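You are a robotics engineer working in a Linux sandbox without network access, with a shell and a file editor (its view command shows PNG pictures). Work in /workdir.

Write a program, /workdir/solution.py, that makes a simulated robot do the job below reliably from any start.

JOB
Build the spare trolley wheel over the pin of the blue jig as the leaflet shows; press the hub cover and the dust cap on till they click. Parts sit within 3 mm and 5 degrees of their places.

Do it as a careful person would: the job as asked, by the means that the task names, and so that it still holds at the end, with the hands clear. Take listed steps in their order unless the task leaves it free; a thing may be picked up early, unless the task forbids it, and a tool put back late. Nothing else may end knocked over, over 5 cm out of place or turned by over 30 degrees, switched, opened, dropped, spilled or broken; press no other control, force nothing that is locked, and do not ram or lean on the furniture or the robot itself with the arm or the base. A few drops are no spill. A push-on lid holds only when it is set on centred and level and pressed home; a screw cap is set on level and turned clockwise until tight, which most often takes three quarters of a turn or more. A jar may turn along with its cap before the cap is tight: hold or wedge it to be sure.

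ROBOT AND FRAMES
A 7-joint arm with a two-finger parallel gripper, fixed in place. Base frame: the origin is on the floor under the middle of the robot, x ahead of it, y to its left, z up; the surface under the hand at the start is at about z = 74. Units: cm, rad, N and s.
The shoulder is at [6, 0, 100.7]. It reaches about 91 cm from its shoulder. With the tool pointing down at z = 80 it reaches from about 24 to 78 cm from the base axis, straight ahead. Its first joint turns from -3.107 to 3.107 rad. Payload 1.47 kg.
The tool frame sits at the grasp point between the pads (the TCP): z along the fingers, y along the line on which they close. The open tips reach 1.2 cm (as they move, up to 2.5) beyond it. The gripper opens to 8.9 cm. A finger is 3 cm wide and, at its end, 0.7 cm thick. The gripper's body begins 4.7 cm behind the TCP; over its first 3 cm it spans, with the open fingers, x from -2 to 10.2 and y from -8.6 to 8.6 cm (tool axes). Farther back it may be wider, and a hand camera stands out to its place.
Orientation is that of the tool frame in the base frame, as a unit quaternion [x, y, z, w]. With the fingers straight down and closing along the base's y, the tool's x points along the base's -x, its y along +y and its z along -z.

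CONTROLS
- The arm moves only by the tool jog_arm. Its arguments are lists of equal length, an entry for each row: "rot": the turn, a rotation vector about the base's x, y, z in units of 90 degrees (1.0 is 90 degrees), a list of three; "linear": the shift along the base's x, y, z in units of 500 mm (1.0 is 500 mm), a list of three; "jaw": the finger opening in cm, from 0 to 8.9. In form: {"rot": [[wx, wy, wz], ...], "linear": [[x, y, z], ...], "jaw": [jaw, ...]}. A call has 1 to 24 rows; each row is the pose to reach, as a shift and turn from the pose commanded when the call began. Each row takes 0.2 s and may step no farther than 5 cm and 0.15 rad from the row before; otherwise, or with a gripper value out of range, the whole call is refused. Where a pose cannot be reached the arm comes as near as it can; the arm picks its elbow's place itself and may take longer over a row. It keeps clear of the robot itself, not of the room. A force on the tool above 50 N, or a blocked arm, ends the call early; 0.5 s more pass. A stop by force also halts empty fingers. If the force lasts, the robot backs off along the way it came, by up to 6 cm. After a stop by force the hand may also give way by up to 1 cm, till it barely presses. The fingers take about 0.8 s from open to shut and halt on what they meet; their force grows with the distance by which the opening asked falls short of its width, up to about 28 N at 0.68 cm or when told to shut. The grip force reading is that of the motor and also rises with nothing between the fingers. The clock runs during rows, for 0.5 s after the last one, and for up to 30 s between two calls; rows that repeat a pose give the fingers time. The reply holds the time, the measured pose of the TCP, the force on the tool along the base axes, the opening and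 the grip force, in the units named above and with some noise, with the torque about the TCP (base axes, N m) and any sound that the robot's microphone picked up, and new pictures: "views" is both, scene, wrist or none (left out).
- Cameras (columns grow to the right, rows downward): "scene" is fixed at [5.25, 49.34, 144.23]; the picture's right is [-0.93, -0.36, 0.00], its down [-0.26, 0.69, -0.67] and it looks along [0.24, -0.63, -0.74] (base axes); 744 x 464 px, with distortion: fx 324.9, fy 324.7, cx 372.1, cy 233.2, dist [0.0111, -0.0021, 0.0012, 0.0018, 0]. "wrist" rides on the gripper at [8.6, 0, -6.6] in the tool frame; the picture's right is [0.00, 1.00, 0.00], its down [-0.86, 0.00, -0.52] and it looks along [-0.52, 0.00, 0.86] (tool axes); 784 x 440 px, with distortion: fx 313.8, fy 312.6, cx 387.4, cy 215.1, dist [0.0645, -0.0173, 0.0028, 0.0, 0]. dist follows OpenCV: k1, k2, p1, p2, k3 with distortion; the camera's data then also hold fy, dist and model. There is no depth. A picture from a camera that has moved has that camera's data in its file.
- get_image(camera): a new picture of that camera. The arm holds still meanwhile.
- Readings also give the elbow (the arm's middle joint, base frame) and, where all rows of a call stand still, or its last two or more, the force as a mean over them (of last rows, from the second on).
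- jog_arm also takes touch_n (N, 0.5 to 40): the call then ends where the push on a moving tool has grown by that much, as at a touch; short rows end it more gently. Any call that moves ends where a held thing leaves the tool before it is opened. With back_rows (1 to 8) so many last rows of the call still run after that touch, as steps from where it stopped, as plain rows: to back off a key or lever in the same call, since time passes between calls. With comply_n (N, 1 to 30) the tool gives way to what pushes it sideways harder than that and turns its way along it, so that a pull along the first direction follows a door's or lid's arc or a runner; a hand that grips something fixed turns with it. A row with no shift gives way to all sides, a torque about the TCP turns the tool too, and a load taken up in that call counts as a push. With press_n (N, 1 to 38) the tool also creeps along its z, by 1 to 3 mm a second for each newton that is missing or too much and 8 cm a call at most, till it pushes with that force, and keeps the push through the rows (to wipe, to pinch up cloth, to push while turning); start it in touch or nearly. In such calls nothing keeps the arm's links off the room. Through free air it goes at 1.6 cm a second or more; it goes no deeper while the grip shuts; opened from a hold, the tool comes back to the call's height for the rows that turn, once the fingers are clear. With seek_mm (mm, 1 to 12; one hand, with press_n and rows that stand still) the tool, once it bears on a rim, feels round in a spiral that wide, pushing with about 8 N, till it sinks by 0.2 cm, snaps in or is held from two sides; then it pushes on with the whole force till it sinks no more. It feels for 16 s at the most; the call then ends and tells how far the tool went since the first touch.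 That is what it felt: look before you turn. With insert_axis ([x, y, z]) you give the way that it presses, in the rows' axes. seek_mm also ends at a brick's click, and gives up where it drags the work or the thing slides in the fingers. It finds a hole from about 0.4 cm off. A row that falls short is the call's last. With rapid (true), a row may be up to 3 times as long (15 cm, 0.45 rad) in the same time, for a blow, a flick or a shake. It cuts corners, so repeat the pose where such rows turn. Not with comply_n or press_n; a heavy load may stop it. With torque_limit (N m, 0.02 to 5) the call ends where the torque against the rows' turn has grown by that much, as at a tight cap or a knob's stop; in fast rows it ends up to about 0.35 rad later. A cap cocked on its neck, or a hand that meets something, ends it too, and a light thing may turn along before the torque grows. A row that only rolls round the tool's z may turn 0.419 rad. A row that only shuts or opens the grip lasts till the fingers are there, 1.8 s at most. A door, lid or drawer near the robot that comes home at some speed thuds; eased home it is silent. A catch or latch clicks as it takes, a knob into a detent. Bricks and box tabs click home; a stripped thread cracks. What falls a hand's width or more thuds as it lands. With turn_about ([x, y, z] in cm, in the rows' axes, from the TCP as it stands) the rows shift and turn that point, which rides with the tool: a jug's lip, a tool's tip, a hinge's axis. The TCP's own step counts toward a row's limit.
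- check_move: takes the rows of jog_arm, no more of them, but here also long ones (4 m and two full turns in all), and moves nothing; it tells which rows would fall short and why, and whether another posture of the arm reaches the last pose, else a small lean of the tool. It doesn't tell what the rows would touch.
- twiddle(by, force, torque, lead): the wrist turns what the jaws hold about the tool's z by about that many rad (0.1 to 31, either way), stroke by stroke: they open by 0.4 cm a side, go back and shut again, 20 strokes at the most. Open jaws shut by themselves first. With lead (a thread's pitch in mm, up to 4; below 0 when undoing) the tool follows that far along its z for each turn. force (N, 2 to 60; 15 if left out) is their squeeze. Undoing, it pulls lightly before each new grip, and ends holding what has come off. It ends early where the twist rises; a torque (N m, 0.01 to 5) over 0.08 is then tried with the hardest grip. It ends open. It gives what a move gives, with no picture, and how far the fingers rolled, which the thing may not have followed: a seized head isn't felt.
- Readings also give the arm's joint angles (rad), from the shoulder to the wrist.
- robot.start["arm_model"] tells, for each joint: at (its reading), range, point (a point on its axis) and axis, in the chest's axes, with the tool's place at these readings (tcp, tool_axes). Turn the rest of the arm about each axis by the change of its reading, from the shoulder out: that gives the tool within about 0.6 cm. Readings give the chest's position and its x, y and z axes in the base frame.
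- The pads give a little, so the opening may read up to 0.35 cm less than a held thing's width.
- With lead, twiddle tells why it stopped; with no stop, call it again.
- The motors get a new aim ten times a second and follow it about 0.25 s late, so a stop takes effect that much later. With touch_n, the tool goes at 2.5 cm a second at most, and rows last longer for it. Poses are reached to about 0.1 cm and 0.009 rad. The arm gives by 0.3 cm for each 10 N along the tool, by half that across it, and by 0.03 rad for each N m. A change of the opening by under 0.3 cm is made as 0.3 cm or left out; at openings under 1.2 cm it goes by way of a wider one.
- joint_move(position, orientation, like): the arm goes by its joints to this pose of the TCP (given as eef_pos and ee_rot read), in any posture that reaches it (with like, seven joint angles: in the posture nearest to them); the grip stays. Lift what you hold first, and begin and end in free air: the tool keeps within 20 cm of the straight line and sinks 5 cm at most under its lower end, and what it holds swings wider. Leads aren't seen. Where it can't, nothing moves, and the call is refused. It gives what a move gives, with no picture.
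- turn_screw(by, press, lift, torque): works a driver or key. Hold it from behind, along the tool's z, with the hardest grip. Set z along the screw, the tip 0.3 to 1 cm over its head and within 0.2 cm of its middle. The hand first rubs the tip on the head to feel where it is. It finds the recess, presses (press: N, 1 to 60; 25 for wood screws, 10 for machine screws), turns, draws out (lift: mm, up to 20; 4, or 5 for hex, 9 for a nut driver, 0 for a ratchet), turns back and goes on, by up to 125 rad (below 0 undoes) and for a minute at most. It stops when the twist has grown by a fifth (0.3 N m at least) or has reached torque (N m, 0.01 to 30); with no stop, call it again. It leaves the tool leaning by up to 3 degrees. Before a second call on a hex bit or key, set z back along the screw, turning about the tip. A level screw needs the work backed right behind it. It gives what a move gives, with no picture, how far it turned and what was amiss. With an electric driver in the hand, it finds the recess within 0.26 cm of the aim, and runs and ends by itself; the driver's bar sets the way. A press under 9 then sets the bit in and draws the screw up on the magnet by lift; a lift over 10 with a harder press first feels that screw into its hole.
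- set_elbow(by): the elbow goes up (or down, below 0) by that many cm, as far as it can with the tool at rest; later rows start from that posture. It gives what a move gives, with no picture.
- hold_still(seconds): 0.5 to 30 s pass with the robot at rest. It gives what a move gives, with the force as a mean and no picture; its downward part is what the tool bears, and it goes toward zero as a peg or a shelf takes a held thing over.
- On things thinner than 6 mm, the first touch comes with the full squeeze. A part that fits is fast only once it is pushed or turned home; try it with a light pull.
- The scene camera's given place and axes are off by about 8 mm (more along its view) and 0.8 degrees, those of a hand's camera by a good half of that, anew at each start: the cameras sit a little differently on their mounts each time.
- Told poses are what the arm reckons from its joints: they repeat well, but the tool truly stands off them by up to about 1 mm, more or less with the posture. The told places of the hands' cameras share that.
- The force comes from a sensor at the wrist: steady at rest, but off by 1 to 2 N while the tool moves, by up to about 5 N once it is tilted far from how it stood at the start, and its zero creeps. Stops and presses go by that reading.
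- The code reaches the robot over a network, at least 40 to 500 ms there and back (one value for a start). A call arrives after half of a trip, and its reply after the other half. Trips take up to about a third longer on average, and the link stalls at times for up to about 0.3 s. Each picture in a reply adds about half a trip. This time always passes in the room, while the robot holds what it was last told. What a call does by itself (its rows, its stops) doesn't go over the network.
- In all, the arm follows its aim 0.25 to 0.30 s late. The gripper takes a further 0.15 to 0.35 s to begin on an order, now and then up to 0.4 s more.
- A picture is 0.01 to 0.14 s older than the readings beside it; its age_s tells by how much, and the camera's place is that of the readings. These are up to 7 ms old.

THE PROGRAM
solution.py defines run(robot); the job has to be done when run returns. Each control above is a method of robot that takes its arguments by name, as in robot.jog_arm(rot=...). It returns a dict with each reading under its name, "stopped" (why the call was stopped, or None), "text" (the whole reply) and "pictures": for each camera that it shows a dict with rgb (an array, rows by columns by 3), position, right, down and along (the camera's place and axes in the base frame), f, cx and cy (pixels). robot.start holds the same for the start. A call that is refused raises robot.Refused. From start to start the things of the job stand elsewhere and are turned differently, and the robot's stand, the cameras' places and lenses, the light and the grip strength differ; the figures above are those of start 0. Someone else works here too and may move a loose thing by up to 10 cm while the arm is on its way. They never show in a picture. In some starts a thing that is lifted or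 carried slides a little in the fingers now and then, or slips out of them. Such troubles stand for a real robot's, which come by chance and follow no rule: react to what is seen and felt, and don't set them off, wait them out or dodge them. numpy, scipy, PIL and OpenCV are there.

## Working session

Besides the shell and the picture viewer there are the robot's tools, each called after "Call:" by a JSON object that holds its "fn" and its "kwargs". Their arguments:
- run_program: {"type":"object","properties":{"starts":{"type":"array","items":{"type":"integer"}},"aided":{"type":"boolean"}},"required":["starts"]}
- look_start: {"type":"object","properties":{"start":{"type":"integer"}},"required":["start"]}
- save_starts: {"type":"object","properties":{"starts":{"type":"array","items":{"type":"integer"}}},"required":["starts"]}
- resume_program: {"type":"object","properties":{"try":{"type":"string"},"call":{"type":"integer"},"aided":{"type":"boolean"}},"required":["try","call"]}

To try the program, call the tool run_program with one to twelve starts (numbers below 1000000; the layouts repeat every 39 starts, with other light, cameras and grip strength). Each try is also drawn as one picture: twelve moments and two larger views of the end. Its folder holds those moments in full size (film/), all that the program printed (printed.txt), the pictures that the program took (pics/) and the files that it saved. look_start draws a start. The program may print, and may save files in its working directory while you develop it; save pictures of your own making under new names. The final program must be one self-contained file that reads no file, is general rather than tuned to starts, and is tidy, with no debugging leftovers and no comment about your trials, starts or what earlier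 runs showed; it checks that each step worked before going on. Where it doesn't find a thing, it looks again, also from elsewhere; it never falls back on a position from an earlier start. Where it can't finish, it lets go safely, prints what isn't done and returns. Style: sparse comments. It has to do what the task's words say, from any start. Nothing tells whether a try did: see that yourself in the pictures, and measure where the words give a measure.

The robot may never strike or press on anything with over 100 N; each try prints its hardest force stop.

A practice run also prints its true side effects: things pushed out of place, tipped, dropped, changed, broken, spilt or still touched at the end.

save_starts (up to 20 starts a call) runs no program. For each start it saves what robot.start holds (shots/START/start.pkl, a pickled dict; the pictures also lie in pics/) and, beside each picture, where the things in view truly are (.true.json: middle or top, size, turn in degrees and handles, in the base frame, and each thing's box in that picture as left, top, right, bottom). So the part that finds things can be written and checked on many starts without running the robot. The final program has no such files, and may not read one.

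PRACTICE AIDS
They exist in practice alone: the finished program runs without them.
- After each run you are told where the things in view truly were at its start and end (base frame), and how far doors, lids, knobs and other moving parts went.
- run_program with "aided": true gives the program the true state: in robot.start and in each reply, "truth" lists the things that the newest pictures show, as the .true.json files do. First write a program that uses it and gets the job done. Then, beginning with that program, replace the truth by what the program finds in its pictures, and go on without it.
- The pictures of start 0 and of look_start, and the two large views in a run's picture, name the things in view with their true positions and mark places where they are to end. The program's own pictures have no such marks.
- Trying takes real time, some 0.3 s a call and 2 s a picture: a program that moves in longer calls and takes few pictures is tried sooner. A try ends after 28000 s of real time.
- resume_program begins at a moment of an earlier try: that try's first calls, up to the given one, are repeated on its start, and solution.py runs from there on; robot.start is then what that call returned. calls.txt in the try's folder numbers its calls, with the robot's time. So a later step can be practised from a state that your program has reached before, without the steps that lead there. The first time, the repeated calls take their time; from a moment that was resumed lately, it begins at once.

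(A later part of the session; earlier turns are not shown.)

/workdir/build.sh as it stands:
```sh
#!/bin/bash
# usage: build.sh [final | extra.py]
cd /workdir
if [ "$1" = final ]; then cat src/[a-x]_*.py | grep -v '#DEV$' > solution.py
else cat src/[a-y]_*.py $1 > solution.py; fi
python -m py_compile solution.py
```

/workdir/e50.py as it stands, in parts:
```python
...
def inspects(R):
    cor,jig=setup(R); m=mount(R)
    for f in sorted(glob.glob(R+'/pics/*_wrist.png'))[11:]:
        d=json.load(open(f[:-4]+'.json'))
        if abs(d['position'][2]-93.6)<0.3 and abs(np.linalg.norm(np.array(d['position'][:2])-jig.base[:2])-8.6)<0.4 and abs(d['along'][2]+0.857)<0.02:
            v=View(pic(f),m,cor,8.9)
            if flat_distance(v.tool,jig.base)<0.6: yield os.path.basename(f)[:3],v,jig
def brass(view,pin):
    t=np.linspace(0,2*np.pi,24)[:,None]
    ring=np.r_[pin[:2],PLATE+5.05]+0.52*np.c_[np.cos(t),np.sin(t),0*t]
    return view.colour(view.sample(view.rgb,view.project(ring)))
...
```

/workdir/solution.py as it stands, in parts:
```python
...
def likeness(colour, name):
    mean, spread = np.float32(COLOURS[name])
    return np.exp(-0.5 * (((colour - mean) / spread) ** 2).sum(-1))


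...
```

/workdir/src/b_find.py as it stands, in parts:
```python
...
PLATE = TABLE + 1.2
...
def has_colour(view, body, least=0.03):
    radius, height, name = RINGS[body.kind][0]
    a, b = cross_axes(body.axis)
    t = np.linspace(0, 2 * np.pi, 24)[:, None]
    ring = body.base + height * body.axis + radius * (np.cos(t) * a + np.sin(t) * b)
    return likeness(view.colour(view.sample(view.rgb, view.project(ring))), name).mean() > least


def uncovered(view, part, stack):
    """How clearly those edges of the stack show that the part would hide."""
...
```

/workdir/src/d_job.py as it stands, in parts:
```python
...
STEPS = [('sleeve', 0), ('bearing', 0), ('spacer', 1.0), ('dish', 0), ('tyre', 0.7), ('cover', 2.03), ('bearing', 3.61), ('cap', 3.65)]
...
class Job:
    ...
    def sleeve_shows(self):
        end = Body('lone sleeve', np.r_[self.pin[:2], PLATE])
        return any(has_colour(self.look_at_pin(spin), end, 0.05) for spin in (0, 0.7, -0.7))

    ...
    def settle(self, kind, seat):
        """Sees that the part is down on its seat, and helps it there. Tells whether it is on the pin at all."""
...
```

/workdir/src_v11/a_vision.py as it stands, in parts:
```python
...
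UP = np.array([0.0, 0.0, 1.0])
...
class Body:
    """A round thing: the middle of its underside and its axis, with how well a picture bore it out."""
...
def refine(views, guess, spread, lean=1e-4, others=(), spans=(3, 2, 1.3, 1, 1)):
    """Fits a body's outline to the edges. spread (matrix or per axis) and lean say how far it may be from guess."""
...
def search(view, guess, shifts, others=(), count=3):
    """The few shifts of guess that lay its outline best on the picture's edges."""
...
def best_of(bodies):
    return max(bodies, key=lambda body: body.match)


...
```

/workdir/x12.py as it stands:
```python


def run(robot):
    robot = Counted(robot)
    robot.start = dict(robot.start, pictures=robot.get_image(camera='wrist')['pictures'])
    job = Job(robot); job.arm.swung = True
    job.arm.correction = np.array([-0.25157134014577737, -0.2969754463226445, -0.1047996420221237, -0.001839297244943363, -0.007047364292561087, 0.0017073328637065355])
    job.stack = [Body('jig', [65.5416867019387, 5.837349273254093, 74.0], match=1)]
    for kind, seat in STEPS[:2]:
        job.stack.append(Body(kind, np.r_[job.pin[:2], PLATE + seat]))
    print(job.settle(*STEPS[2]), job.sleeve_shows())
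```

View /tmp/chk/z.png

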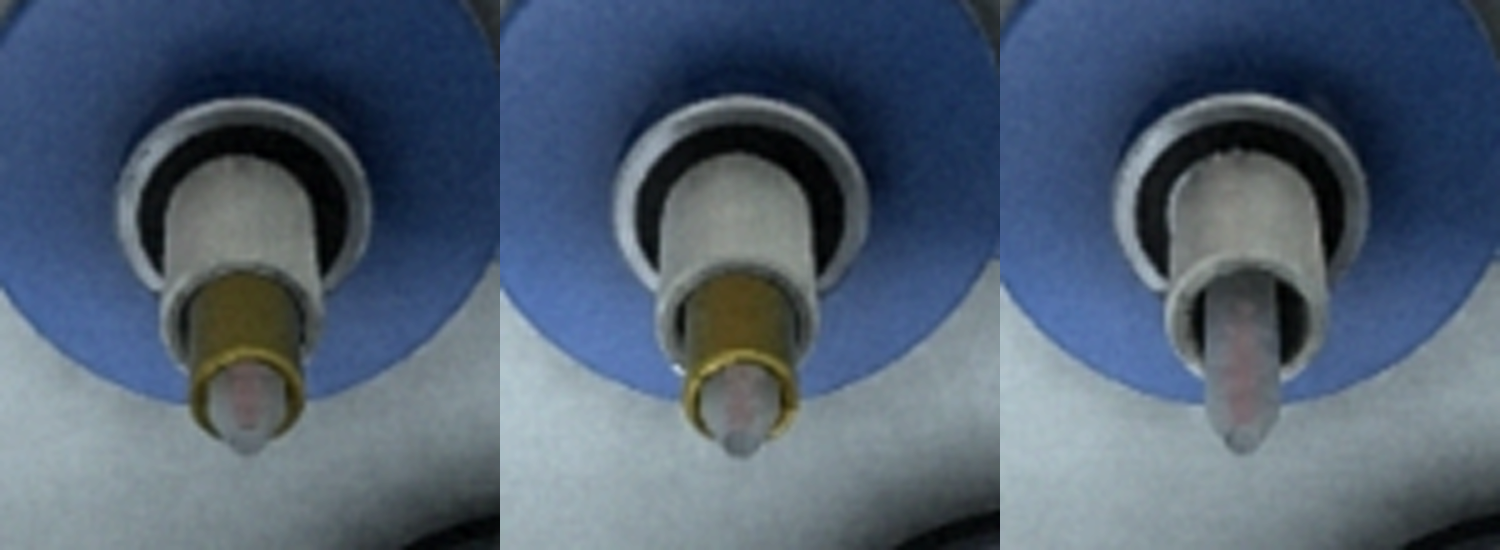

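```bash
cd /workdir && cat > e52.py <<'E'
from e50 import *
def insp(v,jig,i,lean,side):
    kind,seat=STEPS[i]
    stack=[jig]+[Body(k,np.r_[jig.base[:2],PLATE+s]) for k,s in STEPS[:i]]
    guess=Body(kind,np.r_[jig.base[:2],PLATE+seat])
    starts=[guess]+search(v,guess,np.arange(-0.3,6-seat,0.06)[:,None]*UP,stack)
    p=best_of(refine([v],st,(side,side,0.3),lean,stack) for st in starts)
    return '%5.2f m%.2f u%.2f'%(p.base[2]-PLATE-seat,p.match,uncovered(v,p,stack))
for R in sorted(glob.glob('runs/049*')+glob.glob('runs/050*')):
    L=list(inspects(R)); jig=L[0][2]
    red=[k for k,(n,v,j) in enumerate(L) if has_colour(v,Body('dish',np.r_[j.base[:2],PLATE]))][0]
    out=[]
    for i,k in ((0,0),(2,red-1-('418' in R))):
        out+= [insp(L[k][1],jig,i,*a) for a in ((0.05,0.05),(0.003,0.05))]
    print(R[14:],' | '.join(out),flush=True)
E
python3 e52.py
```

```text
400 -0.02 m0.73 u0.03 | -0.04 m0.73 u0.06 | -0.01 m0.45 u0.10 | -0.14 m0.43 u0.22
401 -0.04 m0.51 u0.06 | -0.07 m0.49 u0.05 | -0.02 m0.49 u0.17 | -0.30 m0.37 u0.20
402 -0.02 m0.67 u0.09 | -0.30 m0.66 u0.10 | -0.07 m0.66 u0.22 | -0.04 m0.65 u0.22
403 -0.05 m0.61 u0.09 | -0.03 m0.63 u0.06 |  0.06 m0.51 u0.18 | -0.15 m0.49 u0.26
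404 -0.38 m0.69 u0.02 |  0.00 m0.71 u0.01 | -0.10 m0.58 u0.14 | -0.14 m0.59 u0.20
405  0.02 m0.74 u0.01 |  0.00 m0.75 u0.01 | -0.10 m0.73 u0.20 | -0.08 m0.63 u0.18
406 -0.04 m0.70 u0.16 | -0.09 m0.71 u0.17 | -0.07 m0.69 u0.18 | -0.08 m0.64 u0.20
407 -0.06 m0.77 u0.12 | -0.03 m0.79 u0.14 |  0.06 m0.57 u0.17 | -0.23 m0.48 u0.20
408  0.00 m0.75 u0.05 |  0.01 m0.74 u0.05 | -0.04 m0.63 u0.12 | -0.06 m0.59 u0.10
409 -0.06 m0.72 u0.09 | -0.07 m0.70 u0.09 | -0.08 m0.63 u0.22 | -0.12 m0.68 u0.21
410  0.02 m0.72 u0.09 |  0.01 m0.71 u0.08 |  0.04 m0.59 u0.16 | -0.35 m0.43 u0.19
411 -0.39 m0.74 u0.11 | -0.41 m0.73 u0.11 | -0.09 m0.64 u0.21 | -0.08 m0.64 u0.25
412 -0.06 m0.81 u0.04 | -0.06 m0.79 u0.04 | -0.06 m0.56 u0.24 | -0.08 m0.55 u0.30
413 -0.09 m0.66 u0.17 |  0.04 m0.65 u0.11 | -0.05 m0.50 u0.19 | -0.06 m0.53 u0.19
414 -0.02 m0.70 u0.02 | -0.03 m0.69 u0.02 | -0.01 m0.49 u0.20 | -0.32 m0.44 u0.20
415 -0.03 m0.75 u0.06 | -0.00 m0.73 u0.06 | -0.04 m0.61 u0.19 | -0.01 m0.60 u0.19
416 -0.04 m0.61 u0.06 | -0.02 m0.62 u0.06 | -0.00 m0.50 u0.18 | -0.14 m0.41 u0.16
417 -0.06 m0.78 u0.09 | -0.11 m0.76 u0.09 | -0.09 m0.60 u0.20 | -0.15 m0.60 u0.22
418 -0.06 m0.68 u0.10 | -0.05 m0.70 u0.11 |  0.23 m0.65 u0.10 |  0.00 m0.57 u0.13
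419 -0.01 m0.74 u0.08 | -0.04 m0.69 u0.09 | -0.16 m0.68 u0.18 | -0.14 m0.70 u0.19
420 -0.16 m0.70 u0.15 | -0.39 m0.69 u0.15 | -0.05 m0.58 u0.15 | -0.06 m0.58 u0.15
421  0.06 m0.51 u0.16 |  0.03 m0.50 u0.11 | -0.04 m0.51 u0.14 | -0.37 m0.39 u0.17
422 -0.13 m0.75 u0.04 | -0.11 m0.71 u0.04 | -0.07 m0.70 u0.20 | -0.11 m0.69 u0.20
423 -0.07 m0.71 u0.08 | -0.08 m0.71 u0.08 |  0.06 m0.48 u0.19 | -0.13 m0.46 u0.23
```

```bash
cd /workdir && python3 - <<'E'
s=open('x12.py').read()
s=s.replace("    print(job.settle(*STEPS[2]), job.sleeve_shows())\n","""    real = job.inspect
    for lift in (0.3, 1.0):
        def fake(kind, seat, spin=0.0):
            part = real(kind, seat, spin); part.base[2] = PLATE + seat + lift; job.inspect = real
            return part
        job.inspect = fake
        print(job.settle(*STEPS[N]), job.sleeve_shows())
""").replace("STEPS[:2]","STEPS[:N]")
open('x13.py','w').write(s+"N = 2\n")
open('x14.py','w').write(s+"N = 0\n")
E
./build.sh x13.py
```

```text
(no output)
```

Call:
{"fn": "resume_program", "kwargs": {"try": "050_start418", "call": 121, "aided": true}}

```text
start 418: the program ran to its end; ended at 281 s after 46 calls; force stops 0; side effects: none; picture: runs/052_start418/film.png
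truly, at the start (base frame, cm): axle sleeve middle [67.7, -12.6, 77.7], turned -67.0 degrees; ball bearing middle [63.2, 20.2, 74.5], turned 47.0 degrees; spacer tube middle [65.1, -5.6, 75.3], turned 35.0 degrees; hub dish middle [76.4, 9.1, 75.5], turned 180.0 degrees; wheel tyre middle [49.6, 16.4, 75.2], turned 151.0 degrees; ball bearing middle [74.0, -23.5, 74.5], turned -171.0 degrees; hub cover middle [55.5, -0.1, 75.3], turned 77.0 degrees; dust cap middle [77.0, -12.6, 74.6], turned 152.0 degrees
truly, at the end (base frame, cm): axle sleeve middle [65.5, 6.0, 77.7], turned -7.0 degrees; ball bearing middle [65.5, 6.0, 75.7], turned 66.0 degrees; spacer tube middle [65.6, 6.1, 77.5], turned 83.0 degrees; hub dish middle [76.4, 9.1, 75.5], turned 180.0 degrees; wheel tyre middle [49.6, 16.4, 75.2], turned 151.0 degrees; ball bearing middle [74.0, -23.5, 74.5], turned -171.0 degrees; hub cover middle [55.5, -0.1, 75.3], turned 77.0 degrees; dust cap middle [77.0, -12.6, 74.6], turned 152.0 degrees; peg block middle [67.7, -12.6, 75.3], turned -67.0 degrees; wheel leaflet middle [96.4, 6.0, 87.3], turned -90.0 degrees; retaining ring middle [65.2, 38.0, 74.6], turned 90.0 degrees; thumb nut middle [72.2, 38.2, 74.8], turned 90.0 degrees; retaining ring middle [58.0, 38.3, 74.6], turned 90.0 degrees; cable carton middle [54.5, -25.8, 74.8], turned -93.0 degrees; thumb nut middle [79.0, 37.8, 74.8], turned 90.0 degrees; retaining ring middle [64.8, 45.3, 74.6], turned 90.0 degrees
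True True
True True
```

```bash
cd /workdir && cut -c1-150 runs/052_start418/log.txt; ./build.sh x14.py
```

```text
    1 204.4 [65.47  5.92 87.04] F [ 0.  -0.3 -0.2] w 8.88
    2 205.4 [65.59  5.83 86.98] F [ 0.1  0.  -0.5] w 8.88
  picture 0
inspect spacer [65.61  5.88 76.39] ax [-2.6 -0. ] m 0.60 level 1.19 unc 0.09 ('TRUE', ([65.5, 6.0, 77.5], 0, 9.0))
    4 207.6 [65.56  5.81 86.98] F [ 0.   0.  -0.5] w 3.43
    5 211.3 [65.57  5.8  79.88] F [-0.2  0.1 -0.2] w 3.43
    6 212.7 [65.56  5.81 79.88] F [-0.11 -0.03 -0.22] w 1.82
    7 213.9 [65.56  5.81 79.88] F [-0.06 -0.06 -0.23] w 1.82
    8 215.1 [65.59  5.82 79.88] F [-0.2  0.  -0.1] w 1.82 stopped in row 3: the force on the tool changed by as much as was asked; the commanded pose 
    9 216.6 [65.61  5.82 79.87] F [-1.28 -0.56  4.06] w 1.82
    10 218.7 [65.62  5.82 79.88] F [-2.9   0.36  8.63] w 1.82
    11 220.7 [65.64  5.86 79.88] F [-1.09  0.05  8.99] w 1.82
    12 222.8 [65.65  5.87 79.87] F [-4.47  0.51 13.66] w 1.82
    13 224.9 [65.63  5.89 79.86] F [-3.33 -0.7  14.64] w 1.82
    14 226.9 [65.63  5.9  79.83] F [-6.14  0.81 18.14] w 1.82
    15 229.0 [65.64  5.91 79.79] F [-4.97 -0.24 18.96] w 1.82
pressed True 1.15 [-4.97 -0.24 18.96]
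    16 231.2 [65.63  5.92 79.79] F [-0.14 -0.22 -0.22] w 3.4
    17 233.0 [65.25  5.79 86.02] F [ 0.1 -0.4 -0.2] w 3.4
    18 234.7 [65.54  5.81 87.05] F [ 0.3 -0.1 -0.3] w 8.84
  picture 1
inspect spacer [65.63  5.82 76.18] ax [-3.2  0.2] m 0.55 level 0.98 unc 0.22 ('TRUE', ([65.6, 6.0, 77.5], 0, 40.0))
  picture 2
  picture 3
inspect spacer [65.64  5.84 76.2 ] ax [-3.2  0.2] m 0.61 level 1.0 unc 0.15 ('TRUE', ([65.6, 6.0, 77.5], 0, 40.0))
    22 237.2 [65.54  5.76 87.07] F [ 0.  -0.4 -0.2] w 3.4
    23 240.4 [65.53  5.77 80.57] F [-0.1 -0.1 -0.3] w 3.4
    24 241.9 [65.53  5.77 80.67] F [-0.16 -0.07 -0.33] w 1.82
    25 243.0 [65.53  5.77 80.67] F [-0.04 -0.16 -0.31] w 1.82
    26 244.1 [65.56  5.78 80.67] F [ 0.  -0.1 -0.3] w 1.82 stopped in row 2: the force on the tool changed by as much as was asked; the commanded pose
    27 245.6 [65.58  5.81 80.67] F [-1.   -0.61  3.96] w 1.82
    28 247.6 [65.61  5.86 80.68] F [-2.18 -0.62  8.23] w 1.82
    29 249.7 [65.6   5.9  80.67] F [-1.23 -0.15  9.08] w 1.82
    30 251.8 [65.61  5.9  80.67] F [-2.88 -0.55 13.48] w 1.82
    31 253.8 [65.61  5.91 80.66] F [-4.09  0.15 15.27] w 1.82
    32 255.9 [65.62  5.92 80.63] F [-4.21 -0.92 17.64] w 1.82
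    33 258.0 [65.64  5.96 80.59] F [-3.15  0.39 17.22] w 1.82
    34 260.1 [65.65  5.96 80.48] F [-3.93 -0.22 18.73] w 1.75
    35 262.1 [65.63  5.96 80.44] F [-3.08 -0.01 17.3 ] w 1.75
    36 264.2 [65.64  5.97 80.39] F [-3.7   0.   18.93] w 1.72
    37 266.3 [65.64  6.   80.35] F [-3.63 -0.34 18.95] w 1.75
    38 268.3 [65.62  6.01 80.32] F [-3.78  0.17 18.9 ] w 1.75
    39 270.4 [65.62  6.01 80.3 ] F [-4.19 -0.22 18.85] w 1.75
    40 272.5 [65.64  6.   80.31] F [-4.   -0.26 19.01] w 1.75
    41 274.5 [65.66  5.98 80.25] F [-3.81 -0.58 18.57] w 1.72
pressed False 1.61 [-3.81 -0.58 18.57]
    42 276.2 [65.7   5.96 80.24] F [-0.54 -0.2  -0.38] w 3.37
    43 277.9 [65.23  5.88 86.02] F [-0.1 -0.3 -0.8] w 3.37
    44 280.4 [65.53  5.84 87.02] F [ 0.4 -0.4 -0.3] w 8.88
  picture 4
inspect spacer [65.64  5.86 76.13] ax [-3.3  0.3] m 0.59 level 0.93 unc 0.17 ('TRUE', ([65.6, 6.1, 77.5], 0, 83.0))
  picture 5
```

Call:
{"fn": "resume_program", "kwargs": {"try": "050_start418", "call": 42, "aided": true}}

```text
start 418: the program ran to its end; ended at 137 s after 42 calls; force stops 0; side effects: none; picture: runs/053_start418/film.png
truly, at the start (base frame, cm): axle sleeve middle [67.7, -12.6, 77.7], turned -67.0 degrees; ball bearing middle [63.2, 20.2, 74.5], turned 47.0 degrees; spacer tube middle [65.1, -5.6, 75.3], turned 35.0 degrees; hub dish middle [76.4, 9.1, 75.5], turned 180.0 degrees; wheel tyre middle [49.6, 16.4, 75.2], turned 151.0 degrees; ball bearing middle [74.0, -23.5, 74.5], turned -171.0 degrees; hub cover middle [55.5, -0.1, 75.3], turned 77.0 degrees; dust cap middle [77.0, -12.6, 74.6], turned 152.0 degrees
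truly, at the end (base frame, cm): axle sleeve middle [65.5, 6.0, 77.7], turned 2.0 degrees; ball bearing middle [63.2, 20.2, 74.5], turned 47.0 degrees; spacer tube middle [65.1, -5.6, 75.3], turned 35.0 degrees; hub dish middle [76.4, 9.1, 75.5], turned 180.0 degrees; wheel tyre middle [49.6, 16.4, 75.2], turned 151.0 degrees; ball bearing middle [74.0, -23.5, 74.5], turned -171.0 degrees; hub cover middle [55.5, -0.1, 75.3], turned 77.0 degrees; dust cap middle [77.0, -12.6, 74.6], turned 152.0 degrees; peg block middle [67.7, -12.6, 75.3], turned -67.0 degrees; wheel leaflet middle [96.4, 6.0, 87.3], turned -90.0 degrees; retaining ring middle [65.2, 38.0, 74.6], turned 90.0 degrees; thumb nut middle [72.2, 38.2, 74.8], turned 90.0 degrees; retaining ring middle [58.0, 38.3, 74.6], turned 90.0 degrees; cable carton middle [54.5, -25.8, 74.8], turned -93.0 degrees; thumb nut middle [79.0, 37.8, 74.8], turned 90.0 degrees; retaining ring middle [64.8, 45.3, 74.6], turned 90.0 degrees
truly, parts that move: flat brown box left back ear turns from 90 (shut) to 0 (open) degrees: 0 at the start, 0 to 0 on the way, 0 at the end; flat brown box left lid wing turns from 90 (shut) to 0 (open) degrees: 0 at the start, 0 to 0 on the way, 0 at the end; flat brown box left side turns from 90 (shut) to 0 (open) degrees: 0 at the start, 0 to 0 on the way, 0 at the end; flat brown box left front ear turns from 90 (shut) to 0 (open) degrees: -0 at the start, -0 to -0 on the way, -0 at the end; flat brown box lid turns from 90 (shut) to 0 (open) degrees: -0 at the start, -0 to -0 on the way, -0 at the end
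True True
True True
```

```bash
cd /workdir && cut -c1-150 runs/053_start418/log.txt; ./build.sh final
```

```text
    1 70.0 [65.47  5.89 87.  ] F [ 0.1 -0.3  0. ] w 8.84
    2 71.1 [65.54  5.75 87.01] F [ 0.2 -0.5 -0.4] w 8.84
  picture 0
inspect sleeve [65.53  5.86 75.16] ax [0.2 0.3] m 0.67 level -0.04 unc 0.06 ('TRUE', ([65.5, 6.0, 77.7], 0, -49.0))
    4 73.2 [65.59  5.8  87.  ] F [ 0.2 -0.4 -0.3] w 2.81
    5 76.5 [65.56  5.75 80.56] F [ 0.2 -0.4 -0.1] w 2.81
    6 77.7 [65.56  5.85 80.58] F [ 0.09  0.37 -0.14] w 1.19
    7 78.8 [65.56  5.85 80.58] F [-0.06  1.76 -0.07] w 1.19
    8 80.0 [65.56  5.85 80.58] F [0.1 1.2 0. ] w 1.19 stopped in row 3: the force on the tool changed by as much as was asked; the commanded pose now 
    9 81.5 [65.54  5.85 80.59] F [-1.48  1.28  4.47] w 1.19
    10 83.7 [65.57  5.87 80.58] F [-4.01  1.8   9.13] w 1.19
    11 85.8 [65.57  5.88 80.57] F [-2.22  1.61  9.65] w 1.19
    12 87.9 [65.58  5.9  80.56] F [-4.84  1.75 12.89] w 1.19
    13 89.9 [65.58  5.88 80.52] F [-5.45  1.39 14.32] w 1.19
    14 92.0 [65.58  5.86 80.49] F [-2.78  1.6  12.08] w 1.19
    15 94.1 [65.6   5.9  80.44] F [-5.64  1.43 14.39] w 1.19
    16 96.2 [65.6   5.91 80.42] F [-2.73  2.01 13.27] w 1.16
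pressed True 0.14 [-2.73  2.01 13.27]
    17 98.0 [65.62  5.94 80.42] F [-0.21 -0.05 -0.05] w 2.81
    18 99.7 [65.33  5.76 86.08] F [-0.2 -0.7 -0.1] w 2.81
    19 101.6 [65.61  5.72 87.01] F [ 0.  -0.4 -0.6] w 8.88
  picture 1
inspect sleeve [65.53  5.79 75.2 ] ax [0.2 0.3] m 0.74 level -0.0 unc 0.12 ('TRUE', ([65.5, 6.0, 77.7], 0, -30.0))
  picture 2
  picture 3
inspect sleeve [65.53  5.79 75.19] ax [0.2 0.2] m 0.76 level -0.01 unc 0.15 ('TRUE', ([65.5, 6.0, 77.7], 0, -30.0))
    23 104.0 [65.6   5.75 86.98] F [-0.3 -0.5 -0.2] w 2.81
    24 107.1 [65.56  5.83 81.3 ] F [ 0.  -0.2 -0.3] w 2.81
    25 108.4 [65.56  5.86 81.32] F [ 0.03 -0.06 -0.22] w 1.19
    26 109.5 [65.55  5.86 81.32] F [-0.11  0.48 -0.09] w 1.19
    27 110.6 [65.55  5.86 81.32] F [-0.1  0.4  0. ] w 1.19 stopped in row 2: the force on the tool changed by as much as was asked; the commanded pose
    28 112.1 [65.56  5.86 81.32] F [-1.5   0.91  4.34] w 1.19
    29 114.2 [65.59  5.87 81.28] F [-3.46  1.55  8.46] w 1.19
    30 116.2 [65.58  5.87 81.27] F [-2.16  1.25  9.49] w 1.19
    31 118.3 [65.6   5.89 81.24] F [-4.19  1.2  12.46] w 1.16
    32 120.4 [65.61  5.88 81.23] F [-3.64  1.95 13.65] w 1.16
    33 122.5 [65.6   5.87 81.21] F [-2.12  1.97 12.94] w 1.16
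    34 124.5 [65.61  5.89 81.19] F [-3.29  1.75 14.91] w 1.16
    35 126.6 [65.59  5.92 81.17] F [-2.88  1.76 14.57] w 1.16
    36 128.7 [65.59  5.92 81.14] F [-1.95  1.77 13.05] w 1.16
    37 130.7 [65.58  5.92 81.12] F [-3.81  1.51 14.85] w 1.19
pressed False 0.84 [-3.81  1.51 14.85]
    38 132.8 [65.58  5.9  81.1 ] F [-0.62 -0.19  0.01] w 2.81
    39 134.3 [65.32  5.69 85.93] F [-0.1 -0.5 -0.8] w 2.81
    40 136.4 [65.51  5.68 87.03] F [-0.1 -0.6 -0.3] w 8.88
  picture 4
inspect sleeve [65.53  5.78 75.21] ax [0.2 0.4] m 0.63 level 0.01 unc 0.10 ('TRUE', ([65.5, 6.0, 77.7], 0, 2.0))
  picture 5
```

```bash
cd /workdir && ./build.sh final && cp -r src src_v12 && grep -c "DEV\|log(\|truth" solution.py; grep -n "log(" solution.py | grep -v np.log; diff runs/050_start418/solution.py solution.py | grep -c '^[<>]'; cat > e53.py <<'E'
from e50 import *
out=[]
for R in sorted(glob.glob('runs/0[0-4]*')):
    if R[5:8]=='049' or not os.path.exists(R+'/calls.txt') or len(glob.glob(R+'/pics/*_wrist.png'))<45: continue
    if 'joint_move' not in open(R+'/calls.txt').readline() or 'is built' not in open(R+'/printed.txt').read(): continue
    try: v=[likeness(brass(v,j.base),'brass').mean() for n,v,j in inspects(R)]
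    except Exception as e: continue
    if len(v)>7: out.append((np.median(v),R[5:],v))
print(len(out))
for m,R,v in sorted(out)[:6]: print(R,' '.join('%.2f'%x for x in v))
E
timeout 560 python3 e53.py
```

```text
3
345:# Mean and spread of log(R/G), log(B/G) and log(G), taken against the table.
50
14
047_start321 0.22 0.37 0.39 0.30 0.44 0.24 0.26 0.19 0.06 0.35 0.13 0.29
047_start323 0.21 0.01 0.21 0.21 0.45 0.55 0.39 0.39 0.21 0.37 0.71 0.69
047_start318 0.40 0.44 0.43 0.40 0.37 0.54 0.34 0.48 0.28 0.56 0.61
037_start278 0.33 0.01 0.45 0.38 0.41 0.46 0.48 0.45 0.24 0.44 0.56 0.54
047_start322 0.28 0.02 0.31 0.32 0.50 0.59 0.58 0.60 0.61 0.17 0.45 0.29 0.45
037_start247 0.39 0.41 0.46 0.42 0.43 0.45 0.51 0.55 0.55 0.29 0.53 0.64 0.64
```

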